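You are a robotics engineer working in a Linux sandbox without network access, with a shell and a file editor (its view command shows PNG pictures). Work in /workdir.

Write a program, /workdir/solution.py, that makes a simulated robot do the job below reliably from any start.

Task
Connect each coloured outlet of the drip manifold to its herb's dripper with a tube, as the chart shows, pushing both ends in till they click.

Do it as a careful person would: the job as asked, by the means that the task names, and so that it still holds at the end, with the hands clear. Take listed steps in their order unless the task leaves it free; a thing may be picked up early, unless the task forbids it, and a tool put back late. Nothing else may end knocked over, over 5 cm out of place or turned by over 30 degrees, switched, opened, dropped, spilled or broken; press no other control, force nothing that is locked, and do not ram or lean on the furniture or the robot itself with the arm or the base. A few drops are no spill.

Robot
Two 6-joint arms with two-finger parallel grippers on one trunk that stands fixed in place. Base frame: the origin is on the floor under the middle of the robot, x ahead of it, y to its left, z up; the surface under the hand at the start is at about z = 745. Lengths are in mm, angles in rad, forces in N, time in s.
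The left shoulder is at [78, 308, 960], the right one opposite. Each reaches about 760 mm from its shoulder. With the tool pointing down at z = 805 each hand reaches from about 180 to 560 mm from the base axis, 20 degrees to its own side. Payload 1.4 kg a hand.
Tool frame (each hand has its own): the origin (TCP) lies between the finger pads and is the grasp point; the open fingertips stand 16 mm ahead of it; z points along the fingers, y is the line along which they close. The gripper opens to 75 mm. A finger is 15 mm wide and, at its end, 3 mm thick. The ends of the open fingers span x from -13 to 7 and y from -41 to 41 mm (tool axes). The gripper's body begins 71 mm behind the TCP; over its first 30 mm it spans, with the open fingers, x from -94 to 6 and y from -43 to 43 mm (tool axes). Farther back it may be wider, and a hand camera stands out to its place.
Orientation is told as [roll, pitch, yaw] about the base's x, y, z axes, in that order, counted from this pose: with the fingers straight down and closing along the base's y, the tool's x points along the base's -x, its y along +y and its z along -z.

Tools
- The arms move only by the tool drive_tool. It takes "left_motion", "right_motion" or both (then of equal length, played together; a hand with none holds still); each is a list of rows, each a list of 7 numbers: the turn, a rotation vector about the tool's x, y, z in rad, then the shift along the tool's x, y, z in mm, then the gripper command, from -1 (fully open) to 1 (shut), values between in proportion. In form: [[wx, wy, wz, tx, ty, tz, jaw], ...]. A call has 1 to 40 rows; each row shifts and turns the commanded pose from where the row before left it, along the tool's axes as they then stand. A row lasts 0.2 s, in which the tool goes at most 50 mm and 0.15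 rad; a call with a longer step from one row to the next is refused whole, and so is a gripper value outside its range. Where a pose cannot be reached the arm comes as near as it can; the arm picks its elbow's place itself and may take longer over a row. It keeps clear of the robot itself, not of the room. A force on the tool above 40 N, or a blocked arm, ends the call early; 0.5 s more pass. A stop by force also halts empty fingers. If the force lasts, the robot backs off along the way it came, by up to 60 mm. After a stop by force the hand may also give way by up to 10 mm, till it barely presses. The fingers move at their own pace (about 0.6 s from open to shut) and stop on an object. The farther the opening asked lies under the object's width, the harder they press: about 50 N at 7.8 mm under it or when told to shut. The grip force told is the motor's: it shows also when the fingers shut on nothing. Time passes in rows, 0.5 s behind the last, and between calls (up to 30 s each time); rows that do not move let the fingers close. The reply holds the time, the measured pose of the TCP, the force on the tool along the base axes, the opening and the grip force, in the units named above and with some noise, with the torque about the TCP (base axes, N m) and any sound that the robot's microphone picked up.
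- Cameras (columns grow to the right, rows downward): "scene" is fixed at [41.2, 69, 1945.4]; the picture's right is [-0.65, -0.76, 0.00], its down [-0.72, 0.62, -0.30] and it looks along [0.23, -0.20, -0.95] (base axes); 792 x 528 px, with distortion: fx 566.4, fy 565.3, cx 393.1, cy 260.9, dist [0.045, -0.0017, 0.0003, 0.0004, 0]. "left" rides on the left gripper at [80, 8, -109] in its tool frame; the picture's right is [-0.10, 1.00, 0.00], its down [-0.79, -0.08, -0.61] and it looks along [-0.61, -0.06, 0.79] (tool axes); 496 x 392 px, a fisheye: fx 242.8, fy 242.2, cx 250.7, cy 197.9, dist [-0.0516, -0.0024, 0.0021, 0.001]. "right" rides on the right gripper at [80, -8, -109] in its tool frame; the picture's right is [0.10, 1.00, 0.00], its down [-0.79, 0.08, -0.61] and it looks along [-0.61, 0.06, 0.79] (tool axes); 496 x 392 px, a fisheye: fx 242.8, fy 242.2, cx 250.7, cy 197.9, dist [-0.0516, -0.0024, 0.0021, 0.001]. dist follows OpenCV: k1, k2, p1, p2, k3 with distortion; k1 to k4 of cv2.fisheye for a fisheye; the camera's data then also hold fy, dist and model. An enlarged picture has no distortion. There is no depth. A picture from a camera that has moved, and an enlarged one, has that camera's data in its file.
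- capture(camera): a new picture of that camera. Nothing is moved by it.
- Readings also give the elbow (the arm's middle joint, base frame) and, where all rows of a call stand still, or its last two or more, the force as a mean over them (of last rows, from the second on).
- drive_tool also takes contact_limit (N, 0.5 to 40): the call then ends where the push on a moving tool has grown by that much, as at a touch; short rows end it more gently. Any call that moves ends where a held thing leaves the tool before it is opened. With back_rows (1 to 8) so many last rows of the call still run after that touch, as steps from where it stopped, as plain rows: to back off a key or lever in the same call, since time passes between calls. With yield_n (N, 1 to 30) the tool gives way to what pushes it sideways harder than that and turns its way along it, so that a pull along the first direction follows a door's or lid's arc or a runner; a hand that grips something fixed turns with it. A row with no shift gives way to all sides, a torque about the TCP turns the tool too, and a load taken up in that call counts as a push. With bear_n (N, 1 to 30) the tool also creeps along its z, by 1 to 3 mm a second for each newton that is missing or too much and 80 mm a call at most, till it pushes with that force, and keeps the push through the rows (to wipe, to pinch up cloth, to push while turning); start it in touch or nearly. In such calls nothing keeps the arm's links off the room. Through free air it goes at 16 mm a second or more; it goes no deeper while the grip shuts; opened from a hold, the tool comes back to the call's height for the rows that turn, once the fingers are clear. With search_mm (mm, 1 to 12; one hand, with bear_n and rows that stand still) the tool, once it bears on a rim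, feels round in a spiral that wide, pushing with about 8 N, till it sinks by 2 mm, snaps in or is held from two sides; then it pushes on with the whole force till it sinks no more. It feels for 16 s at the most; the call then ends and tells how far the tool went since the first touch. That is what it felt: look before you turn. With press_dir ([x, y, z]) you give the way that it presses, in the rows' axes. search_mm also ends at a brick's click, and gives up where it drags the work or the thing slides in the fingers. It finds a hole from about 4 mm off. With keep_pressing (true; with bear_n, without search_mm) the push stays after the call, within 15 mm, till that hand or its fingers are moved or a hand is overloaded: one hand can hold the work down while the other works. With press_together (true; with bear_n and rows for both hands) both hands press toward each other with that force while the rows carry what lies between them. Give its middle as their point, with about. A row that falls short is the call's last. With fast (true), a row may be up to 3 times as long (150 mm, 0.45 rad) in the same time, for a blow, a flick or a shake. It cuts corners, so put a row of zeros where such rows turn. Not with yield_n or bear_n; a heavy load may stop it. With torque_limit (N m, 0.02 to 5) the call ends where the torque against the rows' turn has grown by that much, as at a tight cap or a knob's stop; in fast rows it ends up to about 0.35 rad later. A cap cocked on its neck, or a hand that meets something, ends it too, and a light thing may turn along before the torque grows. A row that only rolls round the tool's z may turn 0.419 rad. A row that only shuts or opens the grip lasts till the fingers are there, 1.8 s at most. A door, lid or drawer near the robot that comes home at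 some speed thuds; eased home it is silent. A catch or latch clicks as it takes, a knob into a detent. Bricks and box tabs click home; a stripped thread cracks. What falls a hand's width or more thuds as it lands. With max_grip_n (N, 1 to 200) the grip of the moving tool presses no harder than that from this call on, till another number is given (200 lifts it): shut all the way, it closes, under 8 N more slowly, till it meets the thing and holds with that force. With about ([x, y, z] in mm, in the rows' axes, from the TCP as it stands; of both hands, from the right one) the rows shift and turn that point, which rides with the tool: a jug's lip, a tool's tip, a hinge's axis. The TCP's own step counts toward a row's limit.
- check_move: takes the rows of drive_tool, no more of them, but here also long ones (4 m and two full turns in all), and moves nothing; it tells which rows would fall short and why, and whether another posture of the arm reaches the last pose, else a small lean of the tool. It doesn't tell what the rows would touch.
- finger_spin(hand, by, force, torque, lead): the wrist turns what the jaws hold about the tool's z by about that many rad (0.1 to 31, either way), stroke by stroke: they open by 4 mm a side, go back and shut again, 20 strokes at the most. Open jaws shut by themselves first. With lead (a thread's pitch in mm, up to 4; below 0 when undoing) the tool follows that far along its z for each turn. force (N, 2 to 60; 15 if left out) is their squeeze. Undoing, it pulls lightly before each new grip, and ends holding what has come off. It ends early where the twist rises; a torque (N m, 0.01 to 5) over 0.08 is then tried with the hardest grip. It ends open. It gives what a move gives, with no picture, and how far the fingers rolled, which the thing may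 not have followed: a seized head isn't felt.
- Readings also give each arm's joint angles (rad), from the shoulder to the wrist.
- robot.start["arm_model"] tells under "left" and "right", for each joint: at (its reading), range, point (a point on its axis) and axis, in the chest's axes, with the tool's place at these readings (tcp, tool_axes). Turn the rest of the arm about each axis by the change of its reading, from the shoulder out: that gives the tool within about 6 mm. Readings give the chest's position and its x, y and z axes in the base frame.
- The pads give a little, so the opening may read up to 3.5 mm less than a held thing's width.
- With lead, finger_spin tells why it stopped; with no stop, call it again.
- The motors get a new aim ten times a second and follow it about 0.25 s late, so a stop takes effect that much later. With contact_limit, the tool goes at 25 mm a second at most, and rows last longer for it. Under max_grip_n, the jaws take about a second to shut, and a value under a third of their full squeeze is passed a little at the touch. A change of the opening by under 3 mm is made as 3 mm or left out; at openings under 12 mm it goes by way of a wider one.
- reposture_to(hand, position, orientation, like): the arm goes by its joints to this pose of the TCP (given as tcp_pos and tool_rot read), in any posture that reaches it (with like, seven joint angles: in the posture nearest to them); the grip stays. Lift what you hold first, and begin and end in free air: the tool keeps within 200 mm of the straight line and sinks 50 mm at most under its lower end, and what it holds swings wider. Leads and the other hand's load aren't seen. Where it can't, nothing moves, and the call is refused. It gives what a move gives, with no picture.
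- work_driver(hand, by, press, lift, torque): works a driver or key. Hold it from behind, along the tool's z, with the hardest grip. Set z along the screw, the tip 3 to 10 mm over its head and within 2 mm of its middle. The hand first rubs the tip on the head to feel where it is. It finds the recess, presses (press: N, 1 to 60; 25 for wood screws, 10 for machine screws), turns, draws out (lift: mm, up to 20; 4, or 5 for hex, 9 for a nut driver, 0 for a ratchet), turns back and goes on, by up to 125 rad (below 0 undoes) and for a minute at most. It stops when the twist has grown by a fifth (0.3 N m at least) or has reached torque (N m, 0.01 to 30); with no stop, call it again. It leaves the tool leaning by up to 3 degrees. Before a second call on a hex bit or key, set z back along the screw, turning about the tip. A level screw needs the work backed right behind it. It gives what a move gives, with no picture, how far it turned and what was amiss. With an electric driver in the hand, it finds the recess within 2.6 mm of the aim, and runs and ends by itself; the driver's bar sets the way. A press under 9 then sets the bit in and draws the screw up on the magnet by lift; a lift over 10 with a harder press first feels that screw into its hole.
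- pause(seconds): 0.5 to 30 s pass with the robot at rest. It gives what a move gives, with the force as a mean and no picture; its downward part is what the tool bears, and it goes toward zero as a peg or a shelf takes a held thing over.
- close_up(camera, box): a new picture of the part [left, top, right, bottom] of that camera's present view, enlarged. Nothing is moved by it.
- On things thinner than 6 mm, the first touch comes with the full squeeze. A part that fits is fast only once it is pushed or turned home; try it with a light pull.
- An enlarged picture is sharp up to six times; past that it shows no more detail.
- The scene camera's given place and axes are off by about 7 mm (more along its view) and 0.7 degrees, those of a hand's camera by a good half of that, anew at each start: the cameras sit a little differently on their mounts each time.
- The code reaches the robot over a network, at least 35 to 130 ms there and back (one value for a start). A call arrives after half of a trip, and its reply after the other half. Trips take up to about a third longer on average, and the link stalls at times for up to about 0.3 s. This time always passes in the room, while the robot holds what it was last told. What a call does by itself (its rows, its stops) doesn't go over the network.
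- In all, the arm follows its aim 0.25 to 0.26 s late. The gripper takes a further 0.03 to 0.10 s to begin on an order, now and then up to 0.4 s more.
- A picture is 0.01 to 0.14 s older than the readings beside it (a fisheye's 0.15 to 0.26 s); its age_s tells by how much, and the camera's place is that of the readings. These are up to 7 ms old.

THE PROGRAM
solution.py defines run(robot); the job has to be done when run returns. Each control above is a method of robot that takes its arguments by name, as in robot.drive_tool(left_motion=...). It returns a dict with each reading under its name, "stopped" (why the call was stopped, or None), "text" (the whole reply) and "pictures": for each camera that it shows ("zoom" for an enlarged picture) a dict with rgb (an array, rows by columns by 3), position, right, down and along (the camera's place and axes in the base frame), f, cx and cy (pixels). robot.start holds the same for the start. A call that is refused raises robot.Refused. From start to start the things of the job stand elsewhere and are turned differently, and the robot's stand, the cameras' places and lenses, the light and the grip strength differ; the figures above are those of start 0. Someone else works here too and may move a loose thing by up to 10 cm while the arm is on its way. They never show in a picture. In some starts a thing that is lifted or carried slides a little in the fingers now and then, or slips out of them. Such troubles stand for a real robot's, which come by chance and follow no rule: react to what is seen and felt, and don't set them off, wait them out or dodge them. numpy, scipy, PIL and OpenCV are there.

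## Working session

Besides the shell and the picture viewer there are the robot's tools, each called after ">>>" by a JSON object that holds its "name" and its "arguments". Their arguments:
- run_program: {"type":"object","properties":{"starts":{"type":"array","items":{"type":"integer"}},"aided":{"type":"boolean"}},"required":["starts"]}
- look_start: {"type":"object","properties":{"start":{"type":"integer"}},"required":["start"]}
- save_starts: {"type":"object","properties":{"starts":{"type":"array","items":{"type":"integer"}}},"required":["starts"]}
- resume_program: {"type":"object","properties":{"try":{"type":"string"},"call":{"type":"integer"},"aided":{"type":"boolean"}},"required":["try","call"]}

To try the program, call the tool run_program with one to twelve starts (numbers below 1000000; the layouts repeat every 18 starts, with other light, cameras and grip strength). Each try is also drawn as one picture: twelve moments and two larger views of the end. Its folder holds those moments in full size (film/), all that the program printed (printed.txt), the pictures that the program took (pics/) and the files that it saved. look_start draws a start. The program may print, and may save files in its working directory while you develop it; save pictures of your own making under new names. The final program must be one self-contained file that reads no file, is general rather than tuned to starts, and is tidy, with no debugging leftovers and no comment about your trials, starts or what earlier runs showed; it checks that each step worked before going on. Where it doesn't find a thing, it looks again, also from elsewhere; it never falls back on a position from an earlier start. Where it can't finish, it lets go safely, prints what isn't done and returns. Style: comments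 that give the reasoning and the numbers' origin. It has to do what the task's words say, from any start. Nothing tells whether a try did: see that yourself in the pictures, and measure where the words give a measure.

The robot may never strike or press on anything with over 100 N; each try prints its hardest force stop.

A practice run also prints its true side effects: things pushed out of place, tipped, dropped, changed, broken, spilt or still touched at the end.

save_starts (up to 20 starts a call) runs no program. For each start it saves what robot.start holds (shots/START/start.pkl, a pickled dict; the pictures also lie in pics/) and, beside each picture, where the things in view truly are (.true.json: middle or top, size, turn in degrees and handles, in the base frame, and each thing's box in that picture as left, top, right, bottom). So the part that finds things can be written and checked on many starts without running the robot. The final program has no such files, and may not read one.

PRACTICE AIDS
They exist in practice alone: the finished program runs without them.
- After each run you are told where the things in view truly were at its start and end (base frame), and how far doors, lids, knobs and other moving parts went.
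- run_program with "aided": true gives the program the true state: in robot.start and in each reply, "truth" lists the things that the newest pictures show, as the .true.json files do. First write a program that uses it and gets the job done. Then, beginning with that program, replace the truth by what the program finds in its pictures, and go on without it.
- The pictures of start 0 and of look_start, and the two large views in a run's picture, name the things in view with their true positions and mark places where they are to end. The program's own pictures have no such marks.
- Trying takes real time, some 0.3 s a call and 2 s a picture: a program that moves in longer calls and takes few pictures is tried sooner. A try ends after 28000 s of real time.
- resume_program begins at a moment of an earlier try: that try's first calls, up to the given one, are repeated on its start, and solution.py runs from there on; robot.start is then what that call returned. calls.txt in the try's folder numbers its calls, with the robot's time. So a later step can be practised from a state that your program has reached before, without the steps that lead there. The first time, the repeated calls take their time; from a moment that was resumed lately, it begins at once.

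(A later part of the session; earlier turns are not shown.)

View /workdir/v/a.png

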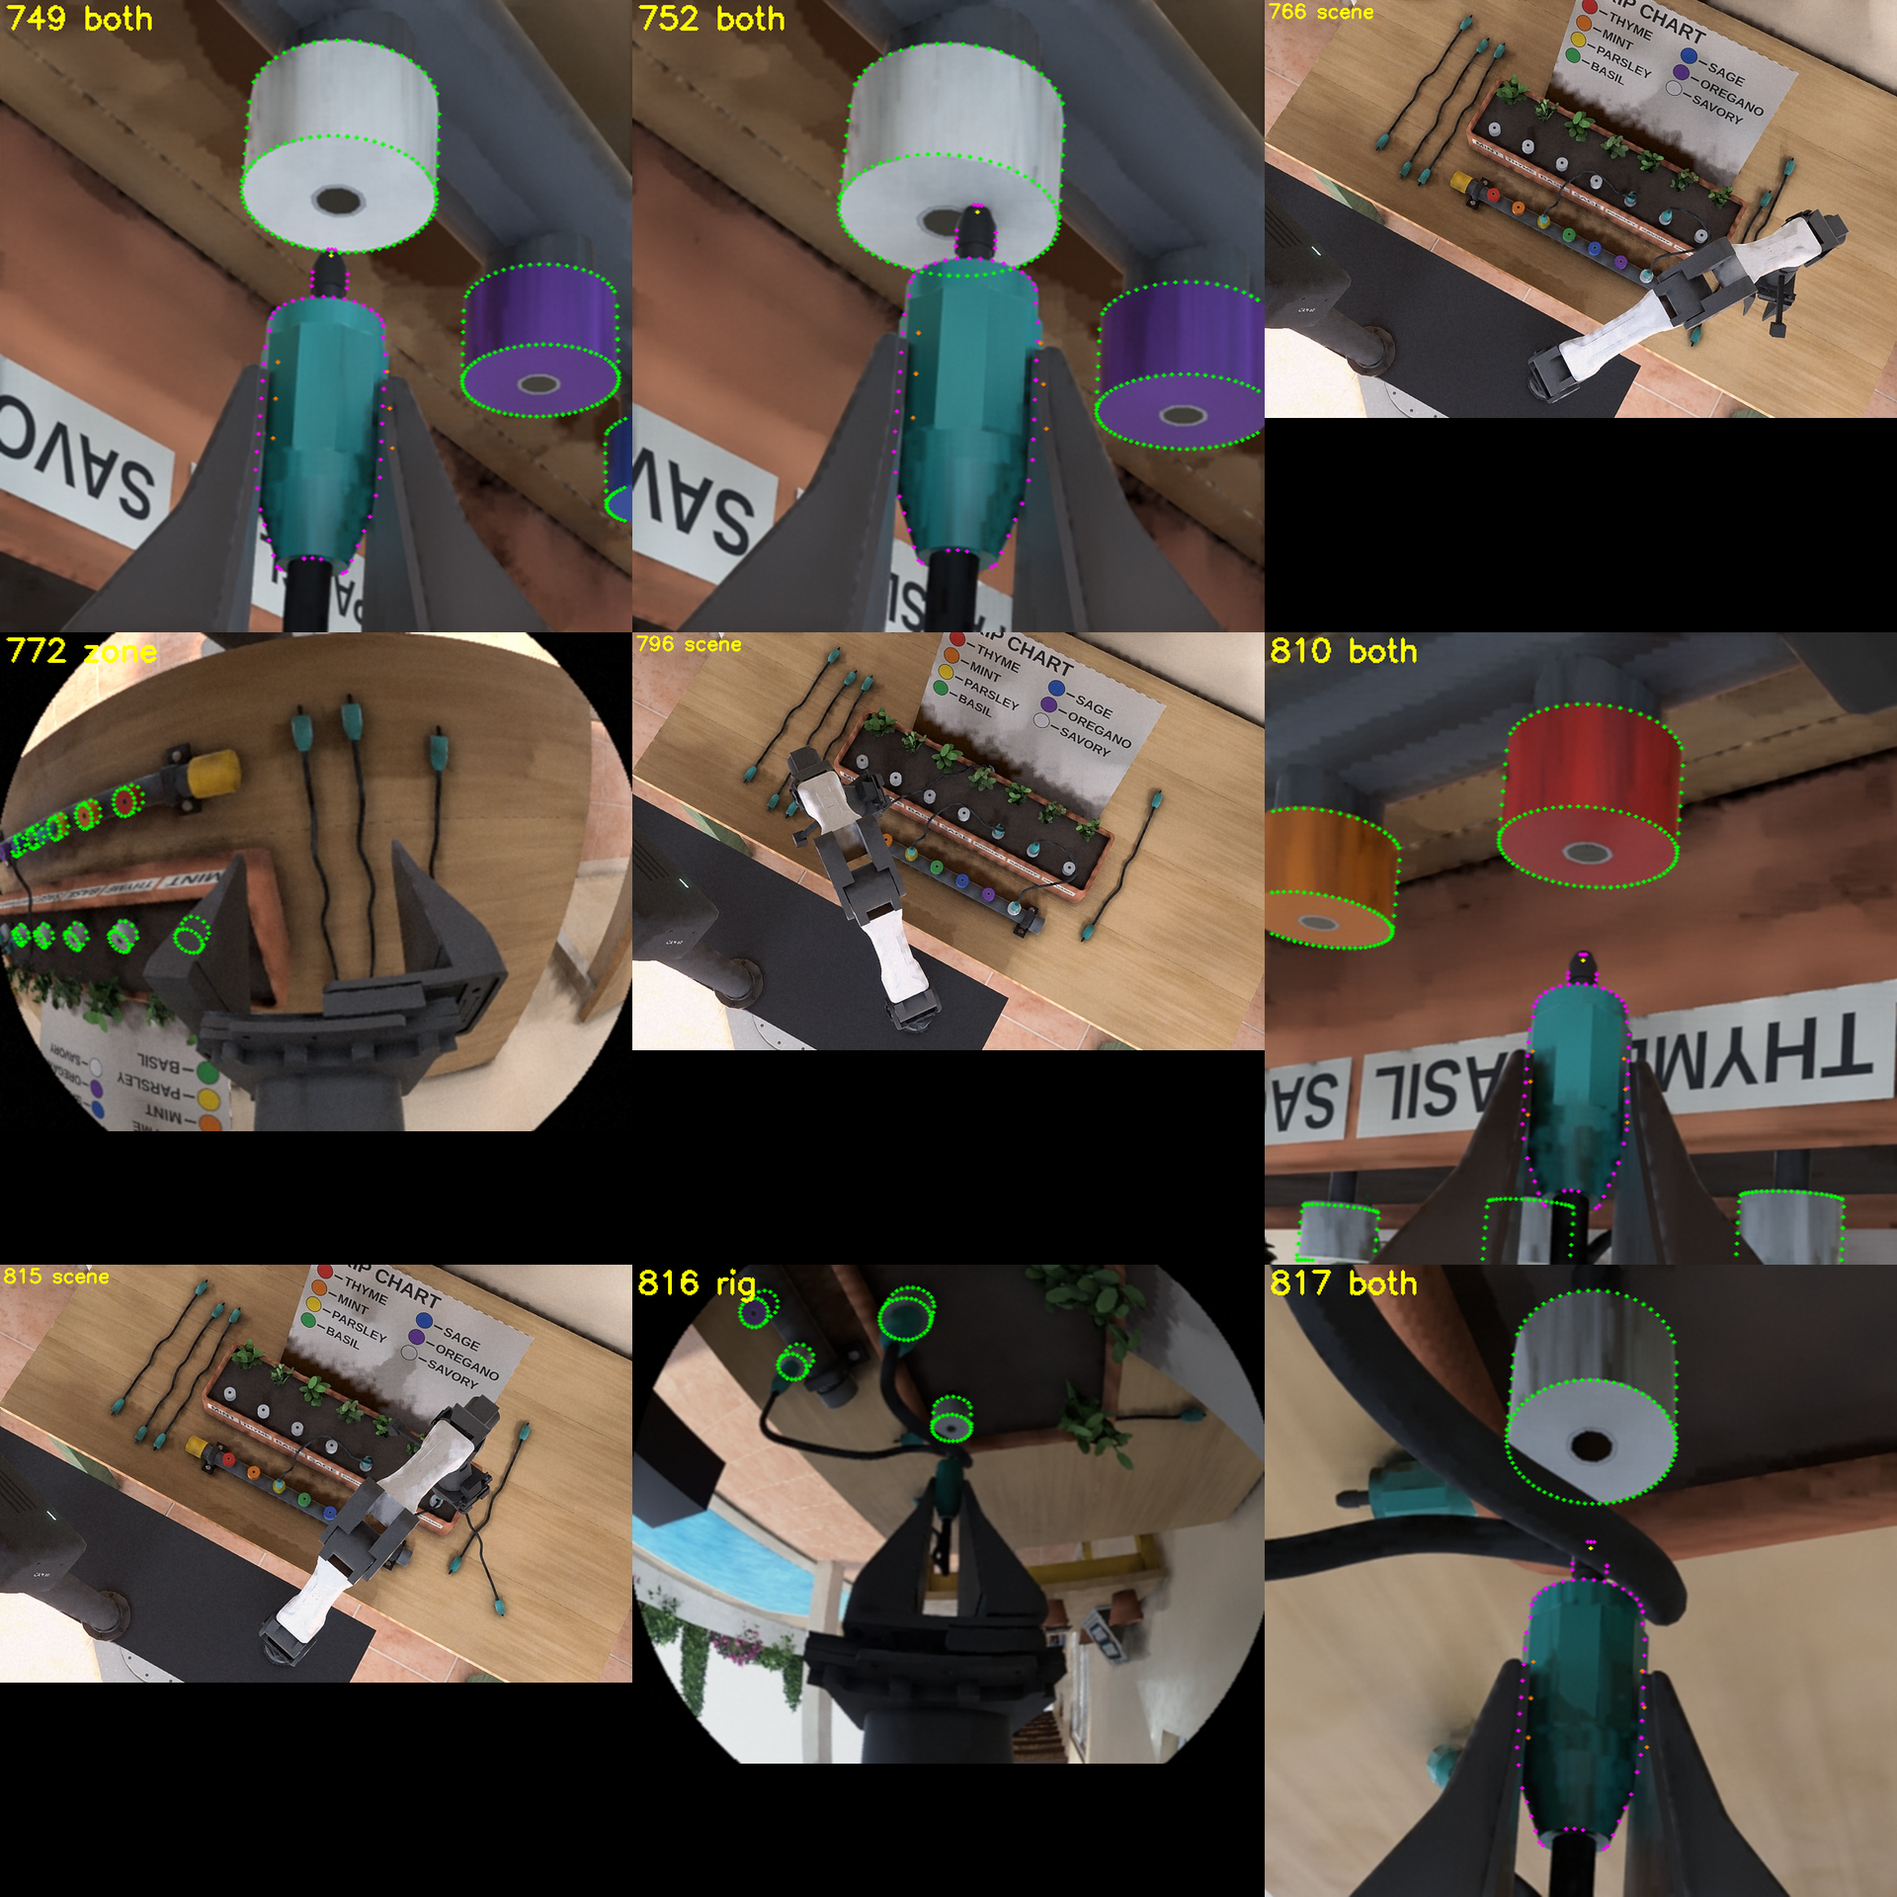

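```bash
cd /workdir && wc -l src/*.py && cat mk.sh && cat src/j_plug.py
```

```text
   148 src/a_geom.py
    74 src/b_cam.py
   105 src/c_fit.py
   140 src/d_rig.py
   340 src/e_conn.py
   134 src/e_read.py
   259 src/f_arm.py
   162 src/g_room.py
   377 src/h_plan.py
   232 src/i_steps.py
   297 src/j_plug.py
   438 src/k_job.py
    78 src/z_dbg.py
  2784 total
cd /workdir; cat src/[a-y]_*.py src/z_dbg.py exp.py > solution.py; python -m py_compile solution.py


# ---------------------------------------------------------------- plugging

# Turning a connector takes a push of about 0.4 times the grip, and up to 3 N more against the tube. At a push as
# high as the grip it slides out instead, so the grip must not be too light.
LIGHT_GRIP, FIRST_PUSH, MOST_PUSH = 10, 3., 10.5
WATCH = False  #dbg


class Plugging(Handling):
    """Pivoting a held connector, pushing it home, and pulling one out again."""

    def __init__(self, robot):
        super().__init__(robot)
        self.pair = None       # the outlet and the dripper that are being connected
        self.stand = None      # where the held connector has been carried

    def see_both(self, arm, socket, top, guesses=None):
        """Looks at the held connector and the socket in one picture, so that the camera's errors cancel. Returns
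        the socket's top."""
        view = self.see_held(arm, guesses or [self.held], top)
        guess, best = Pose(self.rig.t + top - self.rig(SOCKETS[socket]), self.rig.R), (0.35, top)
        for doubt in (1.5, 4.):
            reaches = np.array([1.7 * doubt, doubt, 1.2, 0.8, 0.5]) * view.pixels_per_mm(top)
            rig, quality, _ = fit_edges([view], rig_outline([socket], arm.hides()), guess, top,
                                        spread([doubt, doubt, doubt / 2], 0.2), reaches)
            best = max(best, (quality, rig(SOCKETS[socket])), key=lambda fit: fit[0])
            if quality > 0.65:
                break
        quality, top = best; note('both', view, conn=arm.pose @ self.held, rig=Pose(self.rig.t + top - self.rig(SOCKETS[socket]), self.rig.R), tool=arm.pose, w=arm.width); print(f'     socket q {quality:.2f}', top - self.rig(SOCKETS[socket]), 'tip', tool_axes(azimuth_of(-arm.pose.R[:, 0])).T @ ((arm.pose @ self.held)(TIP) - top) * [-1, 1, -1])  #dbg
        return best[1]

    def find_top(self, arm, socket):
        """The top of the socket that the hand has come to: first by the whole rig, then from close by."""
        view = arm.look()
        rig = arm.sight_rig(view) or self.rig
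        note('rig', view, rig=rig)  #dbg
        return self.see_both(arm, socket, rig(SOCKETS[socket]))

    def carry(self, arm, stand, goal, first):
        """Brings the held connector to the goal at a socket; first is where the tube's other end is plugged, if so.

        An arch may have sagged over the socket, so a plugged tube's end comes in from the far side and sweeps it back.
        """
        was, self.stand, self.attempt = self.stand, stand, goal
        say(f'  carry {stand.socket} yaw {wrap(stand.yaw) / DEG:.0f} az {wrap(stand.azimuth) / DEG:.0f} lean {lean_of(goal.R) / DEG:.0f} n={self.robot.n}', '' if first is None else f'need {tube_needed(self.room, first, *stand[:2]):.0f}')  #dbg
        is_there = was and was.socket == stand.socket
        if is_there and abs(wrap(was.yaw - stand.yaw)) < 25 * DEG and abs(wrap(was.azimuth - stand.azimuth)) < 8 * DEG:
            arm.move(goal, speed=15)
        elif first is None:
            self.lower_toward(arm, goal, stand.azimuth, 300)
        else:
            spare = np.clip(255 - tube_needed(self.room, first, stand.socket, stand.yaw), 0, 45)
            sides = [goal] + [Pose(goal.t + spare * heading(a) + 10 * UP, goal.R) for a in np.arange(0, 360, 45) * DEG]
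            clear = chord_distance(self.rig.inverse()([pose.t for pose in sides]), self.room.arches)
            costs = np.maximum(110 - clear, 0) / 25 + [norm(pose.t - goal.t) / 150 for pose in sides]
            side = cheapest(zip(costs, sides), lambda pose: self.room.cost(arm, pose, HELD_WIDTH))[1]
            self.swing(arm, first, side or goal)
            arm.move(goal, speed=15)
        self.robot.film()  #dbg

    # ------------------------------------------------------------ setting the connector upright

    def pivot(self, arm, top, lean, wanted, depth):
        """Turns the connector between the pads toward the wanted slant. Returns the socket's top and the last push.

        With a light grip, the spigot's tip is held against the socket's side, at least depth mm under its top, while
        the hand swings over it. The pads' friction is unknown, so the push grows by what each step has fallen short.
        """
        held, way = self.held, np.sign(slant_of(self.held) - wanted)
        ahead, R = way * heading(self.stand.yaw), tool_axes(self.stand.yaw, lean)
        hinge, lever = held([0, 0, -overhang_of(held)]), overhang_of(held) + SPIGOT_LENGTH
        rest = top + ahead * (SOCKET_SIZES[self.stand.socket][0] + 1.5)

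        def at_tilt(tilt):      # while the connector leans, its face leaves room for the tip to lie deeper
            deep = depth + np.interp(tilt / DEG, [-10, 35], [0, 3])
            return rest - deep * UP + lever * (np.sin(tilt) * ahead + np.cos(tilt) * UP)

        tilt = way * (slant_of(held) - lean)
        last = max(way * (wanted - lean) - 4 * DEG, -18 * DEG)      # it springs back by about 4 degrees
        start = Pose(at_tilt(tilt) + 4 * ahead - R @ hinge, R)
        arm.move(raised(start, 14), speed=15)
        arm.settle(start, 1.8, speed=8)
        arm.grip(JAW_SHUT, max_grip_n=LIGHT_GRIP)
        push, drift = FIRST_PUSH, np.zeros(3)
        for _ in range(12):
            aim = at_tilt(max(tilt - 14 * DEG, last))
            aim[2] = (aim + at_tilt(tilt))[2] / 2      # rising ahead of the turn would lift the tip over the rim
            arm.move(Pose(aim - drift - R @ hinge, R), speed=6, force=-push * ahead, at=hinge)
            short = (arm.pose(hinge) - aim) @ ahead
            tilt = np.arcsin(np.clip((arm.pose(hinge) - rest) @ ahead / lever, -1, 1))
            drift = np.clip(drift + 0.6 * (arm.pose(hinge) - at_tilt(tilt)), -5, 5)
            print(f'  pivot push {push:.1f} short {short:.1f} tilt {tilt / DEG:.0f}/{last / DEG:.0f} off', (arm.pose(hinge) - at_tilt(tilt)) @ tool_axes(self.stand.yaw) * [-1, 1, -1], f'give {arm.give(ahead, hinge):.1f}', self.robot.grip)  #dbg
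            if WATCH: self.watch(arm, top)  #dbg
            if tilt < last + 3 * DEG or push >= MOST_PUSH:      # a harder push only shifts the connector in the pads
                break
            push = float(np.clip(push + short / arm.give(ahead, hinge), 0, MOST_PUSH))
        arm.grip(JAW_SHUT, max_grip_n=200)
        arm.move(Pose(arm.pose.t + 3 * ahead, R), Pose(arm.pose.t + 3 * ahead + 14 * UP, R), speed=10, free=False)
        turned = [held_as(lean + way * (tilt + more * DEG)) for more in (4, 18)]
        turned = [Pose(hinge + overhang_of(held) * guess.z, guess.R) for guess in turned]
        return self.see_both(arm, self.stand.socket, top, turned + [held] if push > 1.5 else [held] + turned), push

    def straighten(self, arm, stations, first, wanted, suits):
        """Takes the connector to the best of these stations and pivots it there till its slant suits."""
        _, stand, lean = best_pivoting(self.room, arm, stations, slant_of(self.held), wanted)
        if stand is None:
            raise Trouble('there is no socket to pivot the connector at')
        R, way = tool_axes(stand.yaw, lean), np.sign(slant_of(self.held) - wanted)
        beside = self.rig(SOCKETS[stand.socket]) + 18 * way * heading(stand.yaw) + 14 * UP
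        self.carry(arm, stand, Pose(beside - R @ self.held(TIP), R), first)
        top, depth, aim = self.find_top(arm, stand.socket), 5.5, wanted
        for done in range(3):
            before = slant_of(self.held)
            top, push = self.pivot(arm, top, lean, aim, depth)
            if suits(slant_of(self.held), 2 + 1.5 * done):
                return
            unmoved = abs(slant_of(self.held) - before) < 5 * DEG
            depth += 1.5 * (unmoved and push < 2)      # the tip has passed over the socket
            # The pads give before the connector slips, so a small correction has to aim beyond.
            aim = wanted + np.clip(wanted - slant_of(self.held), -5 * DEG, 5 * DEG) * (1 + unmoved)
            lean = best_pivoting(self.room, arm, [(0, stand)], slant_of(self.held), wanted)[2]
            if lean is None or not holds_well(self.held, 3.5) or (unmoved and push >= MOST_PUSH):
                break
        raise Trouble('the connector does not turn in the fingers')

    # ------------------------------------------------------------ pushing it home

    def touch(self, arm, point):
        """Sets the tip down at this point, and only then lets it push lightly: in free air, the push's lead would
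        take it aside."""
        arm.settle(plug_pose(point, self.stand.yaw, self.held, 3.), 1., speed=10)
        down = plug_pose(point, self.stand.yaw, self.held, -4.)
        arm.move(down, down, down, speed=4, force=-UP * 6., at=self.held(TIP))

    def top_at_level(self, arm, top, level):
        """The socket's top by a new picture, given its height, or None if the picture does not bear that out.

        A picture tells little along its line of sight; here the height tells that.
        """
        before, seen = self.held, self.see_both(arm, self.stand.socket, top)
        ray = unit(top - self.room.calibration.camera(arm, arm.q).t)
        own_ray = arm.pose.R.T @ ray
        self.held = Pose(self.held.t - own_ray * ((self.held(TIP) - before(TIP)) @ own_ray), self.held.R)
        tip = (arm.pose @ self.held)(TIP)
        found = seen + ray * (level + (tip - arm.pose(before(TIP)))[2] - seen[2]) / ray[2]
        print('  touch: top-tip', (found - tip) @ tool_axes(self.stand.yaw) * [-1, 1, -1], 'moved', found - top, self.robot.near(tip))  #dbg
        return found if norm(found - tip) < 11 and norm(found - top) < 9 else None

    def enter(self, arm, top, clicks):
        """Sets the spigot into the hole, where it sinks by 4 mm before the seal holds it back.

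        The tip first touches the flat top beside the hole. That gives the height to tell the sinking by.
        """
        tip, level, yaw = self.held(TIP), None, self.stand.yaw
        sunk = lambda: level - arm.pose(tip)[2]
        for turn in range(8):
            beside = level is None
            self.touch(arm, top + beside * 6 * heading(yaw + (-1) ** turn * np.pi / 2))
            level = arm.pose(tip)[2] if beside else max(level, arm.pose(tip)[2] - 0.5)
            for stirred in (False, True):
                print(f'  entry drop {sunk():.1f}', self.robot.near(arm.pose(tip)))  #dbg
                if arm.clicks > clicks or 2.5 < sunk() < 7:
                    return
                found = self.top_at_level(arm, top, level + arm.pose.R[2] @ (self.held(TIP) - tip))
                top = top if found is None else found
                miss = (top - (arm.pose @ self.held)(TIP)) * [1, 1, 0]
                if found is None or beside or norm(miss) > 3.5:
                    break
                if stirred and norm(miss) < 2 and sunk() > 0.7 + 0.3 * norm(miss):
                    return
                if not stirred:      # friction holds the tip on the hole's edge unless the push leans toward the hole
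                    leans = azimuth_of(miss) + np.array([0, 60, 120, 180, 240, 300, 0]) * DEG
                    pushes = [2.5 * heading(a) - 4 * UP for a in leans] + [-6 * UP]
                    arm.stir(plug_pose(top, yaw, self.held, -2.), pushes, tip)
            arm.move(raised(arm.pose, 15 if found is None else 5), speed=10, free=False)
            if found is None or sunk() > 7 or (beside and abs(miss @ heading(yaw + np.pi / 2)) < 3):
                top, level = self.see_both(arm, self.stand.socket, top), None
            self.check_hold()
        raise Trouble('the spigot does not find the hole')

    def check_hold(self):
        """The hand's lean was chosen for the connector's slant, so that must not have changed."""
        if not holds_well(self.held, 3.5) or abs(slant_of(self.held) - lean_of(self.attempt.R)) > 10 * DEG:
            raise Trouble('the connector has moved in the fingers')

    def press(self, arm, force, rock=0.):
        """Pushes the spigot down where it stands, with the hand rocked about the tip by so many degrees."""
        tip = self.held(TIP)
        upright = plug_pose(arm.pose(tip), self.stand.yaw, self.held, 0.)
        rocked = upright.nudged(np.r_[0, 0, 0, -rock * DEG * upright.R[:, 1]], arm.pose(tip))
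        arm.move(rocked, speed=10, force=-UP * force, at=tip)
        print('  press', force, rock, arm.force, arm.pose(tip), self.robot.near(arm.pose.t))  #dbg

    def push_home(self, arm, clicks):
        """Pushes harder and harder till the click, and then once more, as that comes up to 2 mm before the bottom.

        A picture tells the slant to about 5 degrees only, and a spigot that stands askew jams. So the harder pushes
        are also tried with the hand rocked either way.
        """
        entered, tip, rock = arm.pose, self.held(TIP), 0
        pushes = [(force, rock) for force in PUSHES for rock in ((0, 5, -5) if force > 25 else (0,))]
        with contextlib.suppress(Trouble):      # the click's jolt may set off the force stop
            while pushes and arm.clicks == clicks:
                force, rock = pushes.pop(0)
                self.press(arm, force, rock)
        if arm.clicks > clicks:
            self.room.tubes[self.pair].add(self.stand.socket)
        with contextlib.suppress(Trouble):
            if arm.clicks > clicks and arm.pose(tip)[2] < entered(tip)[2] + 1:
                self.press(arm, PUSHES[1], rock)
        # Before the fingers open, the push is taken off; the connector has gone in by 6 mm at most.
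        arm.move(raised(entered, max(arm.pose.t[2] - entered.t[2], -6)), speed=12, force=-UP * 1., at=tip)
        if arm.clicks == clicks:
            raise Trouble('the connector does not click')

    def plug(self, arm):
        """From a little above the socket to the click; then the hand lets go and backs off."""
        top, clicks = self.find_top(arm, self.stand.socket), arm.clicks
        self.check_hold()
        arm.move(plug_pose(top, self.stand.yaw, self.held, 7.), speed=15)
        top = self.see_both(arm, self.stand.socket, top)
        self.check_hold()
        self.enter(arm, top, clicks)
        self.push_home(arm, clicks)
        self.see_both(arm, self.stand.socket, top); say(f'  plugged {self.stand.socket} n={self.robot.n} t={self.robot.t}')  #dbg
        self.room.failures, self.attempt = [], None
        self.let_go(arm)

    def install(self, arm, stands, first=None):
        """Sets the held connector upright and plugs it in one of these stands. As long as it sits well in the hand,
        a failure is met with another station or yaw."""
        stations = loose_stations(self.room, arm) if first is None else tethered_stations(self.room, first)
        stands = with_laying_reach(self.room, arm, stands) if first is None else stands
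        self.stand = None
        for tries_left in range(4)[::-1]:
            try:
                least, stand, wanted = best_plugging(self.room, arm, stands)
                if stand is None:
                    raise Trouble('the socket cannot be reached')

                def suits(slant, leeway):      # each pivot kinks the tube a little and shifts the connector in the pads
                    leeway += 3 * (abs(slant - wanted) < 8 * DEG)
                    return slant < MOST_SLANT and best_plugging(self.room, arm, stands, slant)[0] < least + leeway

                if not suits(slant_of(self.held), 2):
                    self.straighten(arm, [(cost + 0.4, station) for cost, station in stations]
                                    + [(0 if first is None else 0.5, stand)], first, wanted, suits)
                staying = [(cost + 0.3 * (stand != self.stand), stand) for cost, stand in stands]
                stand = best_plugging(self.room, arm, staying, slant_of(self.held))[1]
                self.carry(arm, stand, plug_pose(self.rig(SOCKETS[stand.socket]), stand.yaw, self.held, 16.), first)
                return self.plug(arm)
            except Trouble as trouble:
                say('  AGAIN', trouble, self.robot.n); self.robot.film()  #dbg
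                if not tries_left or not self.attempt or self.stand.socket in self.room.filled or arm.width < 9:
                    raise
            self.note_failure()
            arm.grip(JAW_SHUT, max_grip_n=200)
            self.lift(arm, 35)
            self.see_held(arm, [self.held])
            if not holds_well(self.held, 3.5) or slant_of(self.held) > 100 * DEG:
                raise Trouble('the connector has slid in the fingers')

    def unplug(self, arm, stand, slant):
        """Pulls the connector out of a socket, with a pull that grows till it comes.

        Open fingers gather the connector's own tube, but near an arch they may gather that as well.
        """
        others = [ends for ends in self.room.arches if stand.socket not in ends]
        crowded = chord_distance(SOCKETS[stand.socket], others)[0] < 100
        held, arm.jaw = held_as(slant), jaw_for(26 if crowded else 40)
        self.attempt = plug_pose(self.rig(SOCKETS[stand.socket]), stand.yaw, held)
        self.travel(arm, raised(self.attempt, 50))
        pose = plug_pose((arm.sight_rig(arm.look()) or self.rig)(SOCKETS[stand.socket]), stand.yaw, held)
        arm.settle(pose, 1.5, speed=10)
        arm.grip(JAW_SHUT, max_grip_n=200)
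        view = self.see_held(arm, [held])
        if not holds_well(self.held, 2.) or abs(arm.width - HELD_WIDTH) > 2:
            raise Trouble('the fingers get no good hold')
        if crowded and len(self.room.failures) < 3 and is_overlaid(view, arm.pose @ self.held):
            raise Trouble('another tube runs between the fingers')
        pose, pops = arm.pose, arm.pops
        try:
            for force in (8., *PUSHES):
                if arm.pops == pops and arm.pose.t[2] < pose.t[2] + 0.3 * force + 8:
                    arm.move(raised(pose, 4), speed=10, force=UP * force, at=self.held(TIP))
        finally:
            if arm.pops > pops or arm.pose.t[2] > pose.t[2] + 18:
                self.room.empty(stand.socket)
            arm.pops = pops      # this one was meant
        if stand.socket in self.room.filled:
            arm.move(pose, speed=10, free=False)
            self.let_go(arm)
            raise Trouble('the connector does not come out')
        arm.move(raised(pose, 35), speed=15, free=False)
        self.see_held(arm, [self.held])
```

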